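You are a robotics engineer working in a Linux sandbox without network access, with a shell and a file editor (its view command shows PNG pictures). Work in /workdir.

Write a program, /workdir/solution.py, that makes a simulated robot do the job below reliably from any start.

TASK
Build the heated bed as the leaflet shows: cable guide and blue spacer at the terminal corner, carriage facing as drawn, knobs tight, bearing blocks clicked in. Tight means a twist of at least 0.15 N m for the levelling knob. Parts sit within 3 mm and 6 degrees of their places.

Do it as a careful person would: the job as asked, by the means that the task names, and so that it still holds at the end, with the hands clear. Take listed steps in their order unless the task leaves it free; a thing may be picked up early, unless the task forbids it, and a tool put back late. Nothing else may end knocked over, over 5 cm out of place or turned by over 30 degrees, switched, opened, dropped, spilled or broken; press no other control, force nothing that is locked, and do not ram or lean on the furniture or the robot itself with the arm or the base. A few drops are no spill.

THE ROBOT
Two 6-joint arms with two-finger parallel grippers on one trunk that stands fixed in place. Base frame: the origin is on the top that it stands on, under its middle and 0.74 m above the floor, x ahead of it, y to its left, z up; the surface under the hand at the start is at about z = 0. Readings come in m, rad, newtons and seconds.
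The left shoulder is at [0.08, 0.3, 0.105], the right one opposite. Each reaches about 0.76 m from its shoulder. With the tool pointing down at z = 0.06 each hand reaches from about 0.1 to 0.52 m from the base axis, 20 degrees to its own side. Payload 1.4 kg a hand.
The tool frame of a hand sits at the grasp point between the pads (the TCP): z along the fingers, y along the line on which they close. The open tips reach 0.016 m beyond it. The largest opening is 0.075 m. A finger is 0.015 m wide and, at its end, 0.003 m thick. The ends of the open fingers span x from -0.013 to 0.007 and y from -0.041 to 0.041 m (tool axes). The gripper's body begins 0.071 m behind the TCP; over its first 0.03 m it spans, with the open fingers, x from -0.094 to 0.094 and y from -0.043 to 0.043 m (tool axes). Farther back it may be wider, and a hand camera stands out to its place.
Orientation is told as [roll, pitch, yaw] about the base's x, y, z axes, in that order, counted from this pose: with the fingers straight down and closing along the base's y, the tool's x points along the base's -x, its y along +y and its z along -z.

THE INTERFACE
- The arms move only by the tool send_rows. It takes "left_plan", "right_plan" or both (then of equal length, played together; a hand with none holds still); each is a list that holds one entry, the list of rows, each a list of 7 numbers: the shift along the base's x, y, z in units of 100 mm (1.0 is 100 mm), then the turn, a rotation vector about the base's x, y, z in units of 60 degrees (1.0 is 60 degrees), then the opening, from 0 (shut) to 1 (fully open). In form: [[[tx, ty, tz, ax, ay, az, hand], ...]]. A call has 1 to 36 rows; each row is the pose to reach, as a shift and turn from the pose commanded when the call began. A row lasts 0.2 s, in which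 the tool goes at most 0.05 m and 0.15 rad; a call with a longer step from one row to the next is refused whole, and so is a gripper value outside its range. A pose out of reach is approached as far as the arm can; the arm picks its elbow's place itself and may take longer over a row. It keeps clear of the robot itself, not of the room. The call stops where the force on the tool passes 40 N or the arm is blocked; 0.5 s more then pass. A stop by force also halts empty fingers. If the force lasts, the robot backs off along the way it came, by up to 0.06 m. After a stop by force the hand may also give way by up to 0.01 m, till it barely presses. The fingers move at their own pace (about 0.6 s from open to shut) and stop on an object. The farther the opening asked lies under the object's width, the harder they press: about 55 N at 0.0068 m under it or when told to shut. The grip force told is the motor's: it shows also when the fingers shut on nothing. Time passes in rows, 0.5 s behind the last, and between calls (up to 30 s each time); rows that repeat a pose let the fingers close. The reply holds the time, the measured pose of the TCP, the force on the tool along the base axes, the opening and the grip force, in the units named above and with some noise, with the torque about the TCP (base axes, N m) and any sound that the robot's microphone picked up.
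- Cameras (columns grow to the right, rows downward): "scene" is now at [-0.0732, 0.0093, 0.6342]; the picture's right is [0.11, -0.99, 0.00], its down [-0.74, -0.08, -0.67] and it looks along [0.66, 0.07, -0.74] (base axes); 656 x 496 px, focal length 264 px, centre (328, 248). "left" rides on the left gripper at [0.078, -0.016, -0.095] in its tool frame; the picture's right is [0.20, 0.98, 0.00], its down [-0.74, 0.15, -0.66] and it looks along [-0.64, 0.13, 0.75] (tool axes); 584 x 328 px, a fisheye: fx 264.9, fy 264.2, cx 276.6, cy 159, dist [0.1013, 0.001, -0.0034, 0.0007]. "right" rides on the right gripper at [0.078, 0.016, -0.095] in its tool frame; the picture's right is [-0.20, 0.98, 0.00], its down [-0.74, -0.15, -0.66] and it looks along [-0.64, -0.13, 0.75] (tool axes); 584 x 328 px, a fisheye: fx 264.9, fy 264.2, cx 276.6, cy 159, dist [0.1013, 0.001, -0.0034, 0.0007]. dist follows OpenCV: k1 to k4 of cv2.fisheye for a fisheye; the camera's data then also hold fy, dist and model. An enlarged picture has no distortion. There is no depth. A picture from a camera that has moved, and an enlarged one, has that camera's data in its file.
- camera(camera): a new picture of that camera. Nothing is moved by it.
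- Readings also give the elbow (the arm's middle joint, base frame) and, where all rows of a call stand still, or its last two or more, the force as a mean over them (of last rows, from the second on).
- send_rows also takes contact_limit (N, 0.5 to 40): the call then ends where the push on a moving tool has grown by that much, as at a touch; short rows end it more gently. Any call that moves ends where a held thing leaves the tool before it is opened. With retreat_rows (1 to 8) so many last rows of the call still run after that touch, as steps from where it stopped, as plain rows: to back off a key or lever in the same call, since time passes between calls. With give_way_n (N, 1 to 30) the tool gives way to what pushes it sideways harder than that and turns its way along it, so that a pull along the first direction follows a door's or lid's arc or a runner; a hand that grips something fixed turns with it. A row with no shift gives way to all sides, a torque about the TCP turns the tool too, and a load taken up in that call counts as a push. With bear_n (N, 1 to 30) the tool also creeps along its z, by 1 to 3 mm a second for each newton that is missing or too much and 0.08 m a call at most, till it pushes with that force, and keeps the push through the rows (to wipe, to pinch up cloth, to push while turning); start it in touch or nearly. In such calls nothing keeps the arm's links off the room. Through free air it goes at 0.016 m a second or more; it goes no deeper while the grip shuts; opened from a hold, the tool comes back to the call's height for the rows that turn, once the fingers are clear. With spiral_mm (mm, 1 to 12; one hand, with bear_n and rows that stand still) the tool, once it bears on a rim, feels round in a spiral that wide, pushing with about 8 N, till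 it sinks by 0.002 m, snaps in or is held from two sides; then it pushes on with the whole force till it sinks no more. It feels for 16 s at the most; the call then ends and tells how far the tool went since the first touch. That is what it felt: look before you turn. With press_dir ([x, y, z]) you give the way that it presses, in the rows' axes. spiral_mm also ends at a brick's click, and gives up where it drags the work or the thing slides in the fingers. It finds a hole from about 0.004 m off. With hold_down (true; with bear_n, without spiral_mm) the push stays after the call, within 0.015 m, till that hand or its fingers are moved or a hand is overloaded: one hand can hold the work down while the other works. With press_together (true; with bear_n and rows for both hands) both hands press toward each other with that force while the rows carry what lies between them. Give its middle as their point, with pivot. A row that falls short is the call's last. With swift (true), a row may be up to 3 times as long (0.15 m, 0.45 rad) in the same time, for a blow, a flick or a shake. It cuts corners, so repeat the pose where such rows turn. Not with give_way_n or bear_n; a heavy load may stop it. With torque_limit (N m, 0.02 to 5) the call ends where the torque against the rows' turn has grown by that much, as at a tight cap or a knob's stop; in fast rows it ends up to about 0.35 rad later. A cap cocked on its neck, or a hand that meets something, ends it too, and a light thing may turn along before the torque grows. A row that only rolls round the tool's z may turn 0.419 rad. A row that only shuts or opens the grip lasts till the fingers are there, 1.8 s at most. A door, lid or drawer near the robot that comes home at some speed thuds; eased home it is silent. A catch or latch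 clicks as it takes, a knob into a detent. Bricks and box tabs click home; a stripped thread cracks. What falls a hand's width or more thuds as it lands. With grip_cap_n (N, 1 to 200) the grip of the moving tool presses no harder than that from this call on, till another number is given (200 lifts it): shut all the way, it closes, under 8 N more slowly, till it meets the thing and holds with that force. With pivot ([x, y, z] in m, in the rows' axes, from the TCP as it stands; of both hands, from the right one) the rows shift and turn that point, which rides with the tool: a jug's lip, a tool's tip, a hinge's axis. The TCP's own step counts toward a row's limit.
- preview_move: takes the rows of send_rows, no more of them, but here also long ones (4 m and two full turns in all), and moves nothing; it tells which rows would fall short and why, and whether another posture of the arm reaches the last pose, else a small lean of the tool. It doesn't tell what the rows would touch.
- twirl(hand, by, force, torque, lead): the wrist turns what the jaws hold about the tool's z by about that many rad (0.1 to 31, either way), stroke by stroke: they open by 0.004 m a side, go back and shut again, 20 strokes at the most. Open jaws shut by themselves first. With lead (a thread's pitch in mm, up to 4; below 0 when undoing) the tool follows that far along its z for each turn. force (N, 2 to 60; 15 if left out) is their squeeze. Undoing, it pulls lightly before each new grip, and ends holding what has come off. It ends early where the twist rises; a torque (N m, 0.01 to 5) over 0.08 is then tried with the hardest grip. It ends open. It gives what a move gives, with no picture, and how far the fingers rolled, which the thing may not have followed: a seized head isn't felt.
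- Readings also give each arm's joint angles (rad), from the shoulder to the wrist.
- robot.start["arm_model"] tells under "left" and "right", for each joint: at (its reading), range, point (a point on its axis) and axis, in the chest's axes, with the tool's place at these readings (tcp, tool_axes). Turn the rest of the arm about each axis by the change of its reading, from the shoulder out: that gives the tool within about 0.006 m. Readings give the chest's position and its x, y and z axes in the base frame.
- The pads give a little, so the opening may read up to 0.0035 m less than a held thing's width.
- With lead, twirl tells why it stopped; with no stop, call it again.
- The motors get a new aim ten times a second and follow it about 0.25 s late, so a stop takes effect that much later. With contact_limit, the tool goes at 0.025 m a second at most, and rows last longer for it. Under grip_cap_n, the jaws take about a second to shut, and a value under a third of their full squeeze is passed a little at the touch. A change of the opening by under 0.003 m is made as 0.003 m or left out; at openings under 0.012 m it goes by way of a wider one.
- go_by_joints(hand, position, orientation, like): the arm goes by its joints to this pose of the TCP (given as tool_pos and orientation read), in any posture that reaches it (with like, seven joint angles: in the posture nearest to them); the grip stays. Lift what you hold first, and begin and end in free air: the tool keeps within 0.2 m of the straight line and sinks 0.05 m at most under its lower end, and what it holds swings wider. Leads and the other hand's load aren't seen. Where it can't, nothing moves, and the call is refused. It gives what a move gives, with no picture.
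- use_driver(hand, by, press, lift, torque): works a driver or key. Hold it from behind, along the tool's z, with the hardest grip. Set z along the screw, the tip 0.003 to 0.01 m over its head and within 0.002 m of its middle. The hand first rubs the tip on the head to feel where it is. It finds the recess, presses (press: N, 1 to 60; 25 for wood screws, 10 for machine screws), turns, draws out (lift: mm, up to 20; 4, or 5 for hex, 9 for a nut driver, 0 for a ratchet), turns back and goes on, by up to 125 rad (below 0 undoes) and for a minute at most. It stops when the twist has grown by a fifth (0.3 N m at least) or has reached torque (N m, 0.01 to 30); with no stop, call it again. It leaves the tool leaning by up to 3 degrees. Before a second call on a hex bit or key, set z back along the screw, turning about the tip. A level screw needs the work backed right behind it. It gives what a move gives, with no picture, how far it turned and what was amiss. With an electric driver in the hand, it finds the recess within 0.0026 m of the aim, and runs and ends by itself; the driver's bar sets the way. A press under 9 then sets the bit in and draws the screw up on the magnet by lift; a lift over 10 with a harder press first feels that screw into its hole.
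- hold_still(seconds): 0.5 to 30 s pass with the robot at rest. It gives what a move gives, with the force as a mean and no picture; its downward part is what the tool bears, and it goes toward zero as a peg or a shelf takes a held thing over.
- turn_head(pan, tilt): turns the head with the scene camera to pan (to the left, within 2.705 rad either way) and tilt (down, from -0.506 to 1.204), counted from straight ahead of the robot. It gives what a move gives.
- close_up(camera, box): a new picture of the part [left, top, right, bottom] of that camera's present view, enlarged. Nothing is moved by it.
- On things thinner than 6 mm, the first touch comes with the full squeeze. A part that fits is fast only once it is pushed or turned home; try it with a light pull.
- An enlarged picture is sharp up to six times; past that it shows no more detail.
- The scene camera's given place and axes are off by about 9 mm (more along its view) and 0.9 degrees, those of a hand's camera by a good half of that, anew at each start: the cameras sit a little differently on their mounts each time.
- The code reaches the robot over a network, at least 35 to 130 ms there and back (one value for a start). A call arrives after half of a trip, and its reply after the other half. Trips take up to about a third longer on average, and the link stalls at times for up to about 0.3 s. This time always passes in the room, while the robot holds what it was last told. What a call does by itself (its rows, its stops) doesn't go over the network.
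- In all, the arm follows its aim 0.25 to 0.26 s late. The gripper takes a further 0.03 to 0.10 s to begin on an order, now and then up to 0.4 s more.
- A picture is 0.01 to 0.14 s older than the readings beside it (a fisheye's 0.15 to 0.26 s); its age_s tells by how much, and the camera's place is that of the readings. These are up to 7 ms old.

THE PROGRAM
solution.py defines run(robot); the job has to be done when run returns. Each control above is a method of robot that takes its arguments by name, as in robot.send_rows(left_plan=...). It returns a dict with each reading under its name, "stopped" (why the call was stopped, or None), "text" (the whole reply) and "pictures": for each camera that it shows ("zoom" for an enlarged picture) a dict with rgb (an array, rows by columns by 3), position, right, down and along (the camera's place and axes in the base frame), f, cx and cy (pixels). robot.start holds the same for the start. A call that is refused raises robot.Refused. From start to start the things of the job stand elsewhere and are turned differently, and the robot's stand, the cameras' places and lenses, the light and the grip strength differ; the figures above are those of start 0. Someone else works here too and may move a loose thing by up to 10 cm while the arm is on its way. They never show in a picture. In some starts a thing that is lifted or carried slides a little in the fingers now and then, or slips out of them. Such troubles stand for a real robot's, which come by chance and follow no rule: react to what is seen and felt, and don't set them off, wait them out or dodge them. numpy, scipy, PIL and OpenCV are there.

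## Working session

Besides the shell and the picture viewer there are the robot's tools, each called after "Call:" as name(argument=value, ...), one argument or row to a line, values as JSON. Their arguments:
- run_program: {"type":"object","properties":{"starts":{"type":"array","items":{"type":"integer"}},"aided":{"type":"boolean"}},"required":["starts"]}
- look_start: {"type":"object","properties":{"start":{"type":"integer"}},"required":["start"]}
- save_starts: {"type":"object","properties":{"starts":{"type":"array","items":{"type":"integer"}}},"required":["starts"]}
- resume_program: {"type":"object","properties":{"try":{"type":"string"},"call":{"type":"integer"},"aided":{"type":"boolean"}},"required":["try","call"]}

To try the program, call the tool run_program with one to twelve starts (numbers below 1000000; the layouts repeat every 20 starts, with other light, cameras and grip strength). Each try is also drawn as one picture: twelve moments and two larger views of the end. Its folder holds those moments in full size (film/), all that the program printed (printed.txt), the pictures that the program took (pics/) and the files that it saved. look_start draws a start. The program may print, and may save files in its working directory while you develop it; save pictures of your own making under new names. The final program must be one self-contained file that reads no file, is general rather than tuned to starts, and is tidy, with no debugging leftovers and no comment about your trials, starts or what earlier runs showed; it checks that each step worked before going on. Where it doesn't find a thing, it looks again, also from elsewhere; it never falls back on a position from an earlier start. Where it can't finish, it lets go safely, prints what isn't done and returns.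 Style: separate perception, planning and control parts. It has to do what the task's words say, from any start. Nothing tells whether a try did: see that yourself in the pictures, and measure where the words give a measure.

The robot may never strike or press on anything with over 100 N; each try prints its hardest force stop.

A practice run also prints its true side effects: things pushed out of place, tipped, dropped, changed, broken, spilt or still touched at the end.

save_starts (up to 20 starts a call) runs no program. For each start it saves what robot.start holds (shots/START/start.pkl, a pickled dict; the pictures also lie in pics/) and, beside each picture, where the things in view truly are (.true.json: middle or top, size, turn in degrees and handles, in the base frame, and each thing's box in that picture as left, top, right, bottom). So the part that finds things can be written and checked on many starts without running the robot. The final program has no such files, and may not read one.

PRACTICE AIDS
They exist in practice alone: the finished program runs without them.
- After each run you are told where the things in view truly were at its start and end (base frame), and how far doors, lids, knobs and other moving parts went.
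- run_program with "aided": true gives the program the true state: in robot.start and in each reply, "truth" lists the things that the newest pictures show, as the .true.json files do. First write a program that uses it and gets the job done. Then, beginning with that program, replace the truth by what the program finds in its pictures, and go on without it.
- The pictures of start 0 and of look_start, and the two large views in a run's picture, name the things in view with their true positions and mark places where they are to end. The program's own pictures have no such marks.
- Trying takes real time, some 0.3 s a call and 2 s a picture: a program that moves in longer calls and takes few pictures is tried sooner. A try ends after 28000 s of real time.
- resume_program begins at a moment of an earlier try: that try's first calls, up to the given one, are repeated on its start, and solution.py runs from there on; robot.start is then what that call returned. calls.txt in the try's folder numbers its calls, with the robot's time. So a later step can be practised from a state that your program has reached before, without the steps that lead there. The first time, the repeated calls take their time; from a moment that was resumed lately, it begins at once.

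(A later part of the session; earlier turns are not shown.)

```bash
cd /workdir; ls; wc -l src/*; ls runs | tail -15
```

```text
dev
pics
runs
shots
solution.py
src
src_048
src_053
src_055
src_057
src_058
start0
   235 src/00_head.py
   251 src/10_models.py
   174 src/20_fit.py
   182 src/30_find.py
   119 src/35_bench.py
   113 src/40_arm.py
   374 src/50_plan.py
   259 src/60_hand.py
   685 src/70_job.py
  2392 total
056_start210
056_start211
057_start209
058_start212
058_start213
058_start214
058_start215
058_start216
058_start217
058_start218
058_start219
058_start221
058_start229
058_start230
058_start249
```

```bash
cd /workdir; cat src/70_job.py
```

```text
# ----------------------------------------------------------------------------
# Job
# ----------------------------------------------------------------------------

Load = namedtuple("Load", "part in_tool width leg")
# Views of the bed for calibrating: swing and reach beside the bed's middle, height, yaw and tilt of the tool.
CALIBRATION_VIEWS = ((0, -0.04, 0.13, 0, 15), (0.2, -0.08, 0.08, -60, 5), (0.05, -0.05, 0.075, -95, 0),
                     (0, -0.15, 0.09, -20, -8), (0, 0.02, 0.08, 15, 28), (-0.2, -0.08, 0.08, 65, 5),
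                     (0.1, -0.1, 0.1, 30, 10), (-0.1, -0.02, 0.09, -30, 20))
HEAD_VIEWS = ((0, 1.0), (-0.6, 1.0), (0.6, 1.0), (0, 0.8))
# Views of the bench from a hand: swing toward the other arm, reach and tilt of the tool.
SEARCH_VIEWS = ((10, 0.4, 25), (-30, 0.21, 0), (10, 0.21, 0), (50, 0.21, 0), (-70, 0.21, 0), (45, 0.4, 25))
WIDE_REACH = (30, 20, 12, 7, 4, 3)
KNOB_TRAVEL, THREAD_PITCH, THREADING_SINK = 4.5 * MM, 0.8 * MM, 3 * MM
SEATING_TWIST, FIRM_TWIST, CLICK_PUSH = 0.2, 0.3, 34
SAFE_HEIGHT = 60 * MM
ATTEMPTS = 12
# Where a part is tried over its place, in mm along and across the hand's heading.
ENTRY_PROBES = ((0, 0), (0, 0), (-1, 0), (1, 0), (0, -1), (0, 1), (-2, 0), (2, 0))


def around(point, radius):
    return point + radius * np.vstack([np.eye(3), -np.eye(3)])


def surroundings(shape, place, margin):
    """Points that frame a close-up of a part."""
    return around(apply(place, shape.centre), min(shape.radius + margin, 0.06))


def look_alikes(shape, place):
    """The poses that a rough sight of a part may have mistaken for this one."""
    turns = {BLOCK: range(0, 180, 30), GUIDE: (0, -20, 20, 180), KNOB: (0, 10, 20)}.get(shape, [0])
    return [place @ pose(shape.centre) @ pose(yaw=turn * DEG) @ pose(-shape.centre)
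            for turn in (turns if shape.upright is shape else (0, 180))]


def at_rest(place, floor=0.0):
    """A measured pose made level on its floor, unless the part clearly lies on something else."""
    return place if lean_of(place) > 3.5 * DEG or abs(place[2, 3] - floor) > 7 * MM else levelled(place, floor)


def seat_fault(slot, seat, place):
    """What is wrong with a part seen at a place, or None if it sits in its seat."""
    if place is None:
        return "is not seen in its place"
    error = motion_vector(invert(seat) @ place)
    if np.linalg.norm(error[:2]) > 4 * MM:
        return "sits beside its place"
    if error[2] > (KNOB_TRAVEL if slot.shape is KNOB else 0) + 3.5 * MM:
        return "sits too high"
    if lean_of(invert(seat) @ place) > 6 * DEG:
        return "sits cocked"
    if slot.shape is GUIDE and abs(error[5]) > 3 * DEG:
        return "is turned askew"
    if slot.shape is BLOCK and not slot.pressed_home:
        return "has not clicked in"
    return None


class Workplace:
    """The robot at its bench: looks at things and moves the hands through free air."""

    def __init__(self, robot):
        self.robot, self.head, self.bench = robot, Head(robot), Bench()
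        self.hands = [Hand(robot, "right"), Hand(robot, "left")]
        self.planner = Planner(self.bench, [hand.arm for hand in self.hands], self.permits)

    def hand_of(self, arm):
        return next(hand for hand in self.hands if hand.arm is arm)

    def permits(self, arm, postures):
        hand = self.hand_of(arm)
        self.clear_way(hand)
        return hand.permits(postures)

    # Moving

    def body(self, hand):
        if hand.load:
            return loaded_body(hand.arm, hand.width, hand.load.part.shape, hand.load.in_tool)
        return hand_body(hand.arm, round(max(hand.opening, hand.width), 3))

    def clear_way(self, hand=None):
        """Parks all hands but the one given."""
        for other in self.hands:
            if other is not hand and not other.parked:
                self.travel(other, self.posture(other, np.sign(other.arm.foot[1]) * 70 * DEG, 0.22, 0.15))
                other.parked = True

    def travel(self, hand, joints, **options):
        """Takes the hand to a posture on a way that clears what is known to be on the bench."""
        path = [joints]
        if self.bench.bed is not None:
            path = self.planner.route(hand.arm, hand.joints, joints, self.body(hand), hand.load and hand.load.part)
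        hand.parked = False
        hand.move(path, **options)

    @staticmethod
    def bearing(hand, place):
        """The swing and the reach of a place, counted from the arm's own axis."""
        x, y = (place[:3, 3] - hand.arm.foot)[:2]
        return np.arctan2(y, x), np.hypot(x, y)

    def posture(self, hand, swing, reach, height, yaw=0.0, tilt=10 * DEG):
        """The joint angles for a tool pose given about the arm's own axis, drawn in till it is in reach and free."""
        tools = [tool_pose(hand.arm.foot + [r * np.cos(swing), r * np.sin(swing), height], swing + yaw, tilt)
                 for r in np.arange(max(reach, 0.19), 0.165, -0.01)]
        joints, room = hand.arm.solve(tools)
        free = room > JOINT_MARGIN
        if self.bench.bed is not None:
            obstacles = self.planner.room()
            free &= [self.body(hand).clearance(tool, obstacles) > 15 * MM for tool in tools]
        if not free.any():
            raise Trouble(f"a pose is out of the {hand.side} arm's reach")
        return joints[np.argmax(free)]

    def hover(self, hand, tool, height):
        """Comes down to a pose over the tool's, as high as asked or as the arm can."""
        self.clear_way(hand)
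        heights = np.arange(height + 15 * MM, 0, -5 * MM)
        joints, room = hand.arm.solve([raised(tool, h) for h in heights])
        if room.max() <= 0.02:
            raise Trouble(f"a pose is out of the {hand.side} arm's reach")
        top = np.argmax(room > min(0.04, room.max() - 0.01))
        self.travel(hand, joints[top])
        hand.go(raised(tool, min(height, heights[top] - 8 * MM)), hold=1)

    # Seeing

    def view_from(self, hand, *posture):
        """Takes the hand to a posture; returns its wide picture from there, or None if it can't get there."""
        self.clear_way(hand)
        hand.opening = max(hand.opening, SWEEP_OPENING)
        with suppress(Trouble):
            self.travel(hand, self.posture(hand, *posture), hold=2)
            return hand.picture()
        return None

    def fit(self, hand, shape, guess, pictures, leeway, reaches, blockers=()):
        """A shape's pose on the bench, fitted to pictures of the hand's camera."""
        to_camera = invert(hand.camera)
        blockers = hand.own_solids() + placed(blockers, to_camera)
        leeway = leeway * [1, 1, 1, 1, 1, 1 if shape.period else 0.001]
        fit = fit_pose(pictures, to_camera @ guess, shape.outline, blockers, leeway, reaches)
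        log("  fit", shape.name, [shot(shape.name, p, (fit.pose, shape.outline, blockers)) for p in pictures], pstr(guess), "->", pstr(hand.camera @ fit.pose), fit.support, fit.count, np.sqrt(np.diag(fit.spread))[:3] / MM)  #dbg
        keepfit(_N[0], hand, shape, to_camera @ guess, pictures, blockers, leeway, reaches)  #dbg
        return fit._replace(pose=hand.camera @ fit.pose)

    def best_fit(self, hand, shape, guesses, *arguments):
        return max((self.fit(hand, shape, guess, *arguments) for guess in guesses), key=lambda fit: fit.support)

    def load_solids(self, hand):
        return placed(hand.load.part.shape.solids, hand.tool @ hand.load.in_tool) if hand.load else []

    def see_bed(self, hand, wide, close):
        """The bed's pose as this hand sees it now."""
        def blockers(bed):
            return self.load_solids(hand) + self.bench.mounted_solids(bed)

        bed = self.bench.bed
        fit = self.fit(hand, BED, bed, [wide], leeway(8, 3, 1, 3), (24, 14, 8, 5, 3, 3), blockers(bed))
        bed = fit.pose
        if fit.support < 0.7 or fit.count < 40:
            own = hand.own_solids() + placed(self.load_solids(hand), invert(hand.camera))
            found = find_flat(BED, wide, hand.camera, own, leeway(8, 3, 1, 4), yaw_of(self.bench.bed))
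            if found and found.support > fit.support:
                bed = hand.camera @ found.pose
            elif fit.support < 0.55 or fit.count < 40:
                raise Trouble("the heated bed is not where it was")
        bed = self.fit(hand, BED, bed, [wide, close], leeway(2, 2, 0.5, 1), (5, 3, 2), blockers(bed)).pose
        self.bench.bed = levelled(bed)
        return bed

    def see_carriage(self, hand, wide):
        """The pose of the loose carriage in a hand's picture, or None."""
        view = wide, hand.camera, hand.own_solids()
        fit = find_flat(CARRIAGE, *view, leeway(8, 3, 1, 4)) or find_fallen_carriage(*view, self.bench.bed)
        return fit and hand.camera @ fit.pose

    def see_parts(self, hand, wide):
        """Notes the small loose parts that a hand's picture shows, and returns them."""
        blockers = hand.own_solids() + placed(self.load_solids(hand), invert(hand.camera))
        shown = self.bench.update(wide, hand.camera, blockers)
        log("  parts", shot("parts", wide), [(p.shape.name[:2], pstr(p.pose)) for p in shown])  #dbg
        return shown

    def find_bed(self):
        """Finds the bed with the scene camera; the first sight of it also sets that camera right."""
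        self.clear_way()
        known = self.bench.bed
        for pan, tilt in HEAD_VIEWS:
            self.head.turn(pan, tilt)
            wide = self.head.wide()
            camera = self.head.camera(wide)
            rough = find_flat(BED, wide, camera, [], leeway(10, 15, 1.2, 4), None if known is None else yaw_of(known))
            if rough:
                close = self.head.zoom(wide, wide.pixels(rough.pose[:3, 3]), 2.6 * wide.size[1] / wide.f)
                riders = self.bench.mounted_solids(rough.pose)
                fit = fit_pose([close], rough.pose, BED.outline, riders, leeway(5, 10, 1, 1), (8, 5, 3, 2))
                log("bed", shot("scene", close, (fit.pose, BED.outline, riders)), pstr(camera @ fit.pose), fit.support)  #dbg
                self.bench.bed = levelled(camera @ fit.pose)
                if known is None:
                    self.head.error = invert(wide.read_pose) @ self.bench.bed @ invert(fit.pose)
                return wide
        raise Trouble("the heated bed is not to be seen")

    def survey(self, wide):
        """Notes the leaflet and the loose parts that the scene camera shows."""
        camera = self.head.camera(wide)
        bed = placed(BED.rough[:1], invert(camera) @ self.bench.bed)
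        surfaces = surface_map(wide, camera, bed)
        if self.bench.leaflet is None:
            self.bench.leaflet = find_leaflet(surfaces)
        if self.bench.missing(CARRIAGE):
            place, share = match_plan(surfaces, carriage_plan, 0.19, np.arange(0, 90, 5) * DEG)
            if share < 0.55:
                close = self.head.zoom(wide, wide.pixels(bed[0].centre), 2.2)
                fit = find_fallen_carriage(close, camera, [], self.bench.bed)
                log("  fallen", shot("fallen", close, *[(fit.pose, CARRIAGE.outline, [])] if fit else []), share, fit and (pstr(camera @ fit.pose), fit.support))  #dbg
                place = fit and at_rest(camera @ fit.pose)
            if place is not None:
                self.bench.loose.append(Part(CARRIAGE, place))
        pixels = np.argwhere(np.max([shape.colour(wide.rgb) for shape in SMALL_SHAPES], axis=0) > 0.3)
        if not self.bench.mounted:
            pixels = pixels[wide.cover(bed)[tuple(pixels.T)] == 0]
        pixels = pixels[self.bench.in_sight(camera[:3, 3], wide.ground_point(camera, pixels[:, ::-1], 0.01)), ::-1]
        for _ in range(8):
            if len(pixels) < 4:
                break
            first = pixels[np.argmin(pixels.sum(1))]
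            group = pixels[(abs(pixels - first) < wide.size / 4.5).all(1)]
            middle = (group.min(0) + group.max(0)) / 2
            close = self.head.zoom(wide, middle, 2.8)
            shown = self.bench.update(close, camera, [])  #dbg
            log("  tile", shot("tile", close), [(p.shape.name[:2], pstr(p.pose)) for p in shown])  #dbg
            #fin self.bench.update(close, camera, [])
            pixels = pixels[(abs(pixels - middle) > wide.size / 6.5).any(1)]

    def search(self):
        """Looks over the bench from one place after another, till all parts are found."""
        for pan, tilt in HEAD_VIEWS[:3]:
            if self.bench.complete():
                return
            self.clear_way()
            self.head.turn(pan, tilt)
            self.survey(self.head.wide())
        for hand, (swing, reach, tilt) in product(self.hands, SEARCH_VIEWS):
            if self.bench.complete():
                return
            wide = self.view_from(hand, -np.sign(hand.arm.foot[1]) * swing * DEG, reach, 0.15, 0, tilt * DEG)
            if wide:
                self.see_parts(hand, wide)
                place = self.see_carriage(hand, wide) if self.bench.missing(CARRIAGE) else None
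                if place is not None:
                    self.bench.loose.append(Part(CARRIAGE, at_rest(place)))

    def calibrate(self, hand):
        """Learns how the arm and its camera differ from their readings, from views of the bed."""
        bed, views = self.bench.bed, []
        swing, reach = self.bearing(hand, bed)
        for aside, farther, height, yaw, tilt in CALIBRATION_VIEWS:
            wide = self.view_from(hand, swing + aside, min(reach, 0.46) + farther, height, yaw * DEG, tilt * DEG)
            fit = wide and self.fit(hand, BED, bed, [wide], leeway(20, 20, 3.5, 3.5), (50, 35, 20, 10, 6, 4, 3, 2))
            if fit and fit.support > 0.75 and fit.count > 100:
                views.append((hand.joints, bed @ invert(fit.pose) @ hand.camera))
                misfits = hand.arm.calibrate(views)
                log("  misfits", misfits, hand.arm.errors[:6] / DEG, hand.arm.errors[6:9] / MM, hand.arm.errors[12:15] / MM)  #dbg
                if (misfits < 4).sum() >= 6:
                    return
        if len(views) < 4:
            raise Trouble(f"the {hand.side} hand's camera does not make out the bed")

    def prepare(self):
        """Finds the things and calibrates both arms."""
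        self.survey(self.find_bed())
        log("leaflet", self.bench.leaflet is not None and pstr(self.bench.leaflet), self.bench.complete())  #dbg
        for hand in reversed(self.hands):
            self.calibrate(hand)


class Job(Workplace):
    """The steps of the leaflet.  stance is the one being tried, which is blamed if there is trouble."""

    def __init__(self, robot):
        super().__init__(robot)
        self.stance, self.upset = None, False

    # Taking

    def measure(self, hand, part, place, wide):
        """The shape in which a part lies near a place before the hand's camera, and its fit."""
        def fit_near(shape, near):
            fit = self.best_fit(hand, shape, look_alikes(shape, near), pictures, leeway(4, 2, 0.3, 12), *others)
            if fit.support < 0.85:
< truncated lines 298-407 >
...      self.bench.loose.append(Part(shape, levelled(place)))
        self.let_go(hand, apply(hand.tool @ hand.load.in_tool, part.shape.corners)[:, 2].max() + 5 * MM)

    # Mounting

    def sight(self, hand, slot, twin):
        """Measures the held part and the bed; returns the tool's pose for the part seated as its twin."""
        held = apply(hand.tool @ hand.load.in_tool, slot.shape.hull.corners)
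        seat = apply(self.bench.bed, slot.seat[:3, 3])
        wide = hand.picture()
        if slot.shape is CARRIAGE:
            close = hand.picture(around(seat + 0.02 * UP, 0.06))
            self.see_load(hand, [wide, close])
        else:
            close = hand.picture(np.vstack([held, around(seat, 0.025)]))
            self.see_load(hand, [close])
        return self.see_bed(hand, wide, close) @ twin @ invert(hand.load.in_tool)

    def is_threaded(self, hand, slot, seat, depth):
        """Whether the held part is so far down its stud, rather than slid or tipped in the fingers on top of it."""
        if not GRIPS[slot.shape].yields:
            return True
        self.see_load(hand)
        error = motion_vector(invert(seat) @ hand.tool @ hand.load.in_tool)
        log("  threaded", (error - np.r_[0, 0, slot.entry, 0, 0, 0]) / np.repeat([MM, DEG], 3))  #dbg
        return error[2] < slot.entry - depth and np.linalg.norm(error[3:5]) < 7 * DEG

    def engage(self, hand, slot, twin):
        """Lowers the held part till it has entered its slot; returns the tool's pose for the part seated."""
        goal = self.bench.bed @ twin @ invert(hand.load.in_tool)
        depths = np.array([2.6] if slot.shape is BLOCK else [3.2, 7] if GRIPS[slot.shape].yields else [3.2]) * MM
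        for _ in range(2):
            self.hover(hand, goal, slot.entry + ENTRY_GAP)
            goal = self.sight(hand, slot, twin)
            if ground_gap(goal, hand.tool) < 15 * MM:
                break
        for aside in ENTRY_PROBES:
            hand.go(raised(goal, slot.entry + 4 * MM), hold=1)
            goal = self.sight(hand, slot, twin)
            seat = goal @ hand.load.in_tool
            points = apply(hand.load.in_tool, STUDS if slot.shape is CARRIAGE else np.zeros(3))
            aim = pose(apply(pose(yaw=tool_yaw(goal)), np.r_[aside, 0] * MM)) @ goal
            hand.centre(raised(aim, slot.entry + 2.5 * MM), 0.45 * MM, 6, points, 1.5 * MM)
            log("  centred", ((apply(aim, points) - apply(hand.tool, points)) / MM).ravel())  #dbg
            if all(hand.lower(raised(aim, slot.entry - depth), 2 * MM) and self.is_threaded(hand, slot, seat, depth / 2)
                   for depth in depths):
                return goal
            log("  STALL", ((apply(aim, points) - apply(hand.tool, points)) / MM).ravel())  #dbg
            hand.rise(ENTRY_GAP)
        raise Trouble(f"the {slot.name} does not go on")

    def push_home(self, hand, slot, twin, goal):
        """Takes a part that has entered its slot down to its seat and lets go."""
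        if slot.shape is BLOCK:
            slot.pressed_home = hand.press(goal, CLICK_PUSH)
            log("  pressed", slot.pressed_home, difference(goal, hand.tool) / np.repeat([MM, DEG], 3))  #dbg
            if not slot.pressed_home and hand.tool[2, 3] - self.sight(hand, slot, twin)[2, 3] > slot.entry - MM:
                raise Trouble(f"the {slot.name} does not go into its pocket")
        else:
            seat = goal @ hand.load.in_tool
            hand.lower(raised(goal, KNOB_TRAVEL if slot.shape is KNOB else -MM), 6 * MM, play=MM)
            log("  down", difference(goal, hand.tool) / np.repeat([MM, DEG], 3))  #dbg
            hand.relax()
            height = hand.tool[2, 3] - goal[2, 3]
            if height > slot.entry - MM or height > 4 * MM and not self.is_threaded(hand, slot, seat, 3 * MM):
                raise Trouble(f"the {slot.name} jams on its stud")
        self.bench.mounted.add(slot)
        self.let_go(hand, slot.entry + 10 * MM)

    def see_seat(self, hand, slot):
        """The poses of a slot's seat and of its part as the hand sees them; the latter is None if it isn't there."""
        shape, wide = slot.shape, hand.picture()
        close = hand.picture(surroundings(shape, self.bench.bed @ slot.seat, 15 * MM))
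        bed = self.see_bed(hand, wide, close)
        seat, pictures = bed @ slot.seat, [wide, close] if shape is CARRIAGE else [close]
        blockers = placed(BED.studs + BED.raised[1:], bed) + self.bench.mounted_solids(bed, slot)
        likely = [pose(KNOB_TRAVEL / 2 * UP, turn * DEG) for turn in (0, 10, 20)] if shape is KNOB else [np.eye(4)]
        fit = self.best_fit(hand, shape, seat @ likely, pictures, leeway(1, 2, 1, 8), WIDE_REACH[1:], blockers)
        if fit.support < 0.6:
            turns = {GUIDE: (0, -25, 25), KNOB: (0, 15)}.get(shape, [0])
            others = [pose(share * slot.entry * UP, turn * DEG) for share in (0.1, 0.55, 1) for turn in turns]
            other = self.best_fit(hand, shape, seat @ others, pictures, leeway(3, 4, 3, 12), WIDE_REACH, blockers)
            fit = likelier(fit, other)
        log("  seat", slot.name, motion_vector(invert(seat) @ fit.pose) / np.repeat([MM, DEG], 3), fit.support)  #dbg
        return seat, fit.pose if fit.support > 0.45 else None

    def check_seat(self, hand, slot):
        fault = seat_fault(slot, *self.see_seat(hand, slot))
        if fault:
            raise Trouble(f"the {slot.name} {fault}")

    def mend(self, slot):
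        """Looks again at a slot that should be filled and sets its part right; returns False if it is empty."""
        self.stance = stance = self.planner.best_stance(self.planner.mountings(slot))
        hand, twin = self.hand_of(stance.hold.arm), invert(self.bench.bed) @ stance.place
        hand.opening = grip_width(slot.shape, stance.hold) + LEAVING_GAP + 2 * MM
        self.hover(hand, stance.tool, slot.entry + 1.5 * ENTRY_GAP)
        seat, place = self.see_seat(hand, slot)
        if place is None or not seat_fault(slot, seat, place):
            return place is not None
        turn = invert(slot.seat) @ twin
        self.grasp(hand, Leg(Part(slot.shape, place), stance._replace(place=place @ turn), stance, slot))
        goal, height = seat @ turn @ invert(hand.load.in_tool), place[2, 3] - seat[2, 3]
        if height < slot.entry - 2 * MM and ground_gap(place, seat) < 4 * MM and lean_of(place) < 6 * DEG:
            hand.centre(goal, 0.6 * MM, 5, apply(hand.load.in_tool, slot.shape.hull.corners))
        else:
            self.bench.mounted.remove(slot)
            hand.rise(slot.entry + ENTRY_GAP - height)
            goal = self.engage(hand, slot, twin)
        self.push_home(hand, slot, twin, goal)
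        self.check_seat(hand, slot)
        return True

    def fill(self, slot):
        """Fetches a part and mounts it, by way of other spots on the table if need be."""
        if slot in self.bench.mounted:
            if self.mend(slot):
                return
            self.bench.mounted.remove(slot)
        for _ in range(6):
            self.search()
            if not self.bench.parts(slot.shape):
                # It may be in its slot after all, so the next attempt looks there first.
                self.bench.mounted.add(slot)
                raise Trouble(f"no {slot.shape.name} is to be seen")
            hand, leg = self.approach(slot)
            self.grasp(hand, leg)
            self.bench.loose.remove(leg.part)
            hand.rise(18 * MM)
            checkpoint(self, "held " + slot.name)  #dbg
            if leg.slot:
                self.stance, twin = leg.leave, invert(self.bench.bed) @ leg.leave.place
                self.push_home(hand, slot, twin, self.engage(hand, slot, twin))
                return self.check_seat(hand, slot)
            self.put_down(hand, leg.leave)
        raise Trouble(f"no hand gets the {slot.name} to its place")

    # Screwing

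    def see_knob(self, hand, place):
        """The middle of the underside of a knob that sits on its stud near this place."""
        guesses = [pose(place, turn * DEG) for turn in (0, 10, 20)]
        close = hand.picture(surroundings(KNOB, guesses[0], 11 * MM))
        fit = self.best_fit(hand, KNOB, guesses, [close], leeway(3, 2, 0.5, 12), WIDE_REACH)
        if fit.support < 0.5:
            raise Trouble("the knob is not seen on its stud")
        return fit.pose[:3, 3]

    def stroke(self, hand, tools, drift, sink):
        """Grips a knob and turns it through the tool poses; returns whether it got tight.

        The hand ends shifted by drift, and all the way it aims too low by sink, so as to bear on the knob.
        """
        hand.grip(0, grip_cap_n=200)
        start, tools = hand.tool[:3, 3] - tools[0, :3, 3], raised(tools, -sink)
        tools[:, :3, 3] += np.linspace(start, drift + start * UP, len(tools))
        postures, twists = hand.arm.postures(tools), []
        if hand.follow(postures[2::2], pace=2, swift=True, torque_limit=SEATING_TWIST):
            for posture in postures[np.argmin(abs(postures[:, 5] - hand.joints[5])) + 1:]:
                hand.send(hand.line(hand.aim, posture + hand.sag, 1.0))
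                twists.append(hand.twist)
                if hand.twist > 2 * FIRM_TWIST or len(twists) > 2 and min(twists[-3:]) > FIRM_TWIST:
                    hand.relax()
                    return True
        return False

    def tighten(self, slot):
        """Screws a knob down, stroke by stroke, till it is tight on the carriage."""
        place = apply(self.bench.bed, slot.seat[:3, 3]) + KNOB_TRAVEL / 2 * UP
        sweep = self.planner.sweep(slot, place)
        hand = self.hand_of(sweep.hold.arm)
        log("sweep", hand.side, len(sweep.tools), sweep.hold.tilt / DEG, sweep.merit)  #dbg
        self.stance = Stance(sweep.merit, sweep.hold, pose(place), pose(place) @ sweep.tools[0])
        hand.opening = SWEEP_OPENING
        self.hover(hand, self.stance.tool, 20 * MM)
        place = home = self.see_knob(hand, place)
        hand.centre(pose(place) @ sweep.tools[0], 2 * MM, 3)
        advance = THREAD_PITCH * len(sweep.tools) * SWEEP_STEP / (2 * np.pi)
        for count in range(int(2.5 * KNOB_TRAVEL / advance)):
            tools = pose(place) @ sweep.tools
            hand.centre(tools[0], 2 * MM, 6, slack=2 * MM)
            log("stroke", count, place / MM, difference(tools[0], hand.tool) / np.repeat([MM, DEG], 3), truth_knob())  #dbg
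            tight = self.stroke(hand, tools, np.r_[(home - place)[:2], -advance], THREADING_SINK * (count < 2))
            hand.grip(SWEEP_OPENING)
            if tight:
                hand.rise(25 * MM)
                seat, knob = self.see_seat(hand, slot)
                if knob is None or knob[2, 3] - seat[2, 3] > 0.55 * KNOB_TRAVEL:
                    raise Trouble(f"the {slot.name} has stuck before it is down")
                return
            back = hand.arm.postures(tools[::3])
            reached = np.argmin(abs(back[:, 5] - hand.joints[5]))
            hand.move(back[max(reached - 1, 0)::-1], hold=1, pace=3, swift=True)
            place = self.see_knob(hand, place)
        raise Trouble(f"the {slot.name} does not get tight")

    # The whole

    def install(self, slot):
        self.fill(slot)
        if slot.shape is KNOB:
            self.tighten(slot)

    def recover(self):
        """Empties the hands, lifts them and looks at what lies before them."""
        for hand in [hand for hand in self.hands if not hand.parked]:
            hand.relax()
            slot = hand.load and hand.load.leg.slot
            if slot in self.bench.mounted or not hand.holds():
                if slot:
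                    self.bench.mounted.add(slot)
                hand.grip(max(hand.width + LEAVING_GAP, hand.opening))
                hand.load = None
            if hand.tips[2] < SAFE_HEIGHT:
                hand.rise(SAFE_HEIGHT - hand.tips[2])
            if hand.load:
                self.put_down(hand, self.planner.spot_for(hand.load.part, hand.load.leg.take))
            if self.bench.bed is not None:
                self.see_parts(hand, hand.picture())

    def persist(self, action, *arguments, attempts=ATTEMPTS):
        """Tries an action several times, with a recovery after each trouble; returns whether it worked."""
        for attempt in range(attempts):
            try:
                self.stance = None
                if self.upset:
                    self.recover()
                    self.upset = False
                if attempt % 4 == 3:
                    self.survey(self.find_bed())
                action(*arguments)
                return True
            except (Trouble, self.robot.Refused, ValueError) as trouble:
                print(f"trouble: {trouble}")
                log("TROUBLE", action.__name__, trouble, "" if isinstance(trouble, Trouble) else traceback.format_exc())  #dbg
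                checkpoint(self, "trouble %d" % _N[1])  #dbg
                self.upset = True
                self.planner.failed += [self.stance] * bool(self.stance)
        return False

    def build(self):
        """Goes through the leaflet's steps; returns the names of the parts that are not built in."""
        steps = self.bench.steps
        undone = [slot for step in steps for slot in step]
        if getattr(self, "resumed", 0): undone = [slot for slot in undone if slot.name not in _DONE]  #dbg
        if getattr(self, "resumed", 0) or self.persist(self.prepare, attempts=3):  #dbg
        #fin if self.persist(self.prepare, attempts=3):
            checkpoint(self, "prepared")  #dbg
            for step in steps:
                if step[0].shape is CARRIAGE:
                    # The guide turns freely till it is clamped, and the fingers have worked beside it.
                    self.persist(self.mend, steps[0][0], attempts=3)
                for slot in sorted(step, key=lambda slot: -(self.bench.bed @ slot.seat)[1, 3]):
                    if slot not in undone: continue  #dbg
                    if not self.persist(self.install, slot):
                        return [slot.name for slot in undone]
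                    undone.remove(slot)
                    _DONE.append(slot.name)  #dbg
                    checkpoint(self, slot.name)  #dbg
            undone = [slot for slot in steps[-1] if not self.persist(self.fill, slot)]
        return [slot.name for slot in undone]

    def leave(self):
        """Parks both hands; what one can't put away is set down right below it."""
        if self.persist(self.clear_way, attempts=3):
            return
        for hand in self.hands:
            with suppress(Trouble):
                if hand.load:
                    hand.lower(raised(hand.tool, -hand.tips[2]), 5 * MM)
                    hand.relax()
                    self.let_go(hand, SAFE_HEIGHT)


def run(robot):
    job = Job(robot)
    undone = job.build()
    job.leave()
    print("not done: " + ", ".join(undone) if undone else "the heated bed is built")
```

```bash
cd /workdir; sed -n 292,412p src/70_job.py
```

```text
    def measure(self, hand, part, place, wide):
        """The shape in which a part lies near a place before the hand's camera, and its fit."""
        def fit_near(shape, near):
            fit = self.best_fit(hand, shape, look_alikes(shape, near), pictures, leeway(4, 2, 0.3, 12), *others)
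            if fit.support < 0.85:
                leaning = self.best_fit(hand, shape, [fit.pose, near], pictures, leeway(5, 6, 6, 12), *others)
                fit = likelier(fit, leaning)
            share = 0 if self.bench.is_mounted(shape, fit.pose) else min(1, fit.count / 60)
            return shape, fit._replace(support=share * fit.support)

        close = hand.picture(surroundings(part.shape, place, 6 * MM))
        pictures, reaches = ([wide, close], (5, 3, 3)) if part.shape is CARRIAGE else ([close], WIDE_REACH)
        others = reaches, self.bench.beside(part.shape, place, part)
        choices = [fit_near(part.shape, place)]
        if choices[0][1].support < 0.85 or part.shape in TIPPED_SHAPES:
            for shape in [shape for kind in SMALL_KINDS if part.shape in kind for shape in kind]:
                sightings = find_small_parts(close, hand.camera, hand.own_solids(), lambda *_: place[2, 3], [[shape]])
                choices += [fit_near(shape, sighting.pose) for sighting in sightings]
        return max(choices, key=lambda choice: choice[1].support + 0.08 * (choice[0] in SMALL_SHAPES))

    def examine(self, hand, part):
        """Measures a part that lies before the hand's camera; returns by how much it seems higher than it is."""
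        wide = hand.picture()
        if part.shape is CARRIAGE:
            place = self.see_carriage(hand, wide)
        else:
            self.see_parts(hand, wide)
            place = part.pose if part in self.bench.loose else None
        if place is not None:
            part.shape, fit = self.measure(hand, part, place, wide)
            if fit.support > 0.6:
                part.pose = at_rest(fit.pose, part.pose[2, 3])
                return fit.pose[2, 3] - part.pose[2, 3]
        self.bench.loose = [other for other in self.bench.loose if other is not part]
        raise Trouble(f"the {part.shape.name} is not seen where it was")

    def inspect(self, part):
        """Measures a part from close above, since it may not lie as it seemed to; returns the part."""
        for hand in sorted(self.hands, key=lambda hand: self.bearing(hand, part.pose)[1]):
            if self.view_from(hand, *self.bearing(hand, part.pose), 0.08, 0, 10 * DEG):
                self.examine(hand, part)
                break
        return part

    def approach(self, slot):
        """Brings a hand over a part for the slot; returns the hand and the leg as that hand sees it."""
        parts = self.bench.parts(slot.shape)
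        for _ in range(5):
            leg = self.planner.leg(parts, slot) or self.planner.leg([self.inspect(part) for part in parts], slot)
            if not leg:
                raise Trouble(f"no hand can take the {slot.shape.name} where it lies and bring it to its place")
            hand, parts, shape, self.stance = self.hand_of(leg.take.hold.arm), [leg.part], leg.part.shape, leg.take
            log("leg", slot.name, hand.side, leg.take.hold.yaw, leg.take.hold.tilt / DEG, pstr(leg.part.pose), "relay" if not leg.slot else "", pstr(leg.leave.place), leg.take.merit, leg.leave.merit)  #dbg
            hand.opening = grip_width(shape, leg.take.hold) + TAKING_GAP
            self.hover(hand, leg.take.tool, LOOK_HEIGHT)
            height = self.examine(hand, leg.part)
            leg = leg.part.shape is shape and self.planner.amended(leg)
            if leg and ground_gap(leg.take.tool, hand.tool) < 0.02 and angle_between(leg.take.tool, hand.tool) < 0.3:
                return hand, leg._replace(take=leg.take._replace(place=raised(leg.take.place, height)))
        raise Trouble(f"no settled way to take the {slot.shape.name}")

    def grasp(self, hand, leg):
        """Comes down on the leg's part and closes the fingers on it."""
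        shape, place, grip = leg.part.shape, leg.take.place, GRIPS[leg.part.shape]
        goal = place @ grasp_offset(shape, leg.take.hold)
        hand.go(raised(goal, shape.height - grip.point[2] * MM + 6 * MM))
        hand.centre(goal, 2 * MM, 3)
        if not hand.lower(raised(goal, MM), 8 * MM):
            raise Trouble(f"the fingers met something on their way to the {shape.name}")
        hand.centre(goal, MM, 3, slack=1.5 * MM)
        close = hand.picture(surroundings(shape, place, 5 * MM))
        fit = self.fit(hand, shape, place, [close], leeway(2, 1.5, 0.3, 3), (20, 10, 5, 3),
                       self.bench.beside(shape, place, leg.slot if leg.slot in self.bench.mounted else leg.part))
        if fit.support < 0.5 or ground_gap(fit.pose, place) > 4 * MM:
            raise Trouble(f"the {shape.name} has moved")
        hand.grip(0, grip_cap_n=grip.squeeze)
        narrowest = min([*grip.widths.values(), *grip.spare.values()]) * MM
        if not narrowest - 5 * MM < hand.width < grip_width(shape, leg.take.hold) + 3 * MM:
            raise Trouble(f"the fingers did not close on the {shape.name}")
        in_tool = invert(hand.tool) @ fit.pose
        in_tool[1, 3] -= apply(in_tool, np.array(grip.point) * MM)[1]
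        hand.load = Load(leg.part, in_tool, hand.width, leg)

    def see_load(self, hand, pictures=None):
        """Measures how the part lies in the fingers, in which it may have slid."""
        shape, guess = hand.load.part.shape, hand.tool @ hand.load.in_tool
        pictures = pictures or [hand.picture(surroundings(shape, guess, 5 * MM))]
        blockers = self.bench.beside(shape, guess, hand.load.leg.slot)
        fit = self.fit(hand, shape, guess, pictures, leeway(1, 0.7, 0.7, 4), (12, 6, 4, 3), blockers)
        if fit.support < 0.7:
            guesses = [raised(guess, height * MM) for height in (0, -4, 3)]
            slid = self.best_fit(hand, shape, guesses, pictures, leeway(3, 3, 5, 5), WIDE_REACH, blockers)
            fit = likelier(fit, slid)
        if fit.support < 0.4:
            raise Trouble(f"the {shape.name} is not seen in the fingers")
        log("  in tool", pstr(hand.load.in_tool), "->", pstr(invert(hand.tool) @ fit.pose), motion_vector(invert(guess) @ fit.pose) / np.repeat([MM, DEG], 3))  #dbg
        hand.load = hand.load._replace(in_tool=invert(hand.tool) @ fit.pose)

    def let_go(self, hand, height):
        hand.grip(grip_width(hand.load.part.shape, hand.load.leg.take.hold) + LEAVING_GAP)
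        hand.load = None
        hand.rise(height)

    def put_down(self, hand, stance):
        """Stands the held part on the table."""
        part, self.stance = hand.load.part, stance
        self.hover(hand, stance.place @ invert(hand.load.in_tool), 12 * MM)
        with suppress(Trouble):
            self.see_load(hand)
        hand.lower(raised(stance.place @ invert(hand.load.in_tool), -3 * MM), 3 * MM, 4.0)
        hand.relax()
        place, shape = hand.tool @ hand.load.in_tool, part.shape
        if lean_of(stance.place) > 45 * DEG:
            place, shape = place @ shape.rest, shape.upright
        self.bench.loose.append(Part(shape, levelled(place)))
        self.let_go(hand, apply(hand.tool @ hand.load.in_tool, part.shape.corners)[:, 2].max() + 5 * MM)

    # Mounting

    def sight(self, hand, slot, twin):
```

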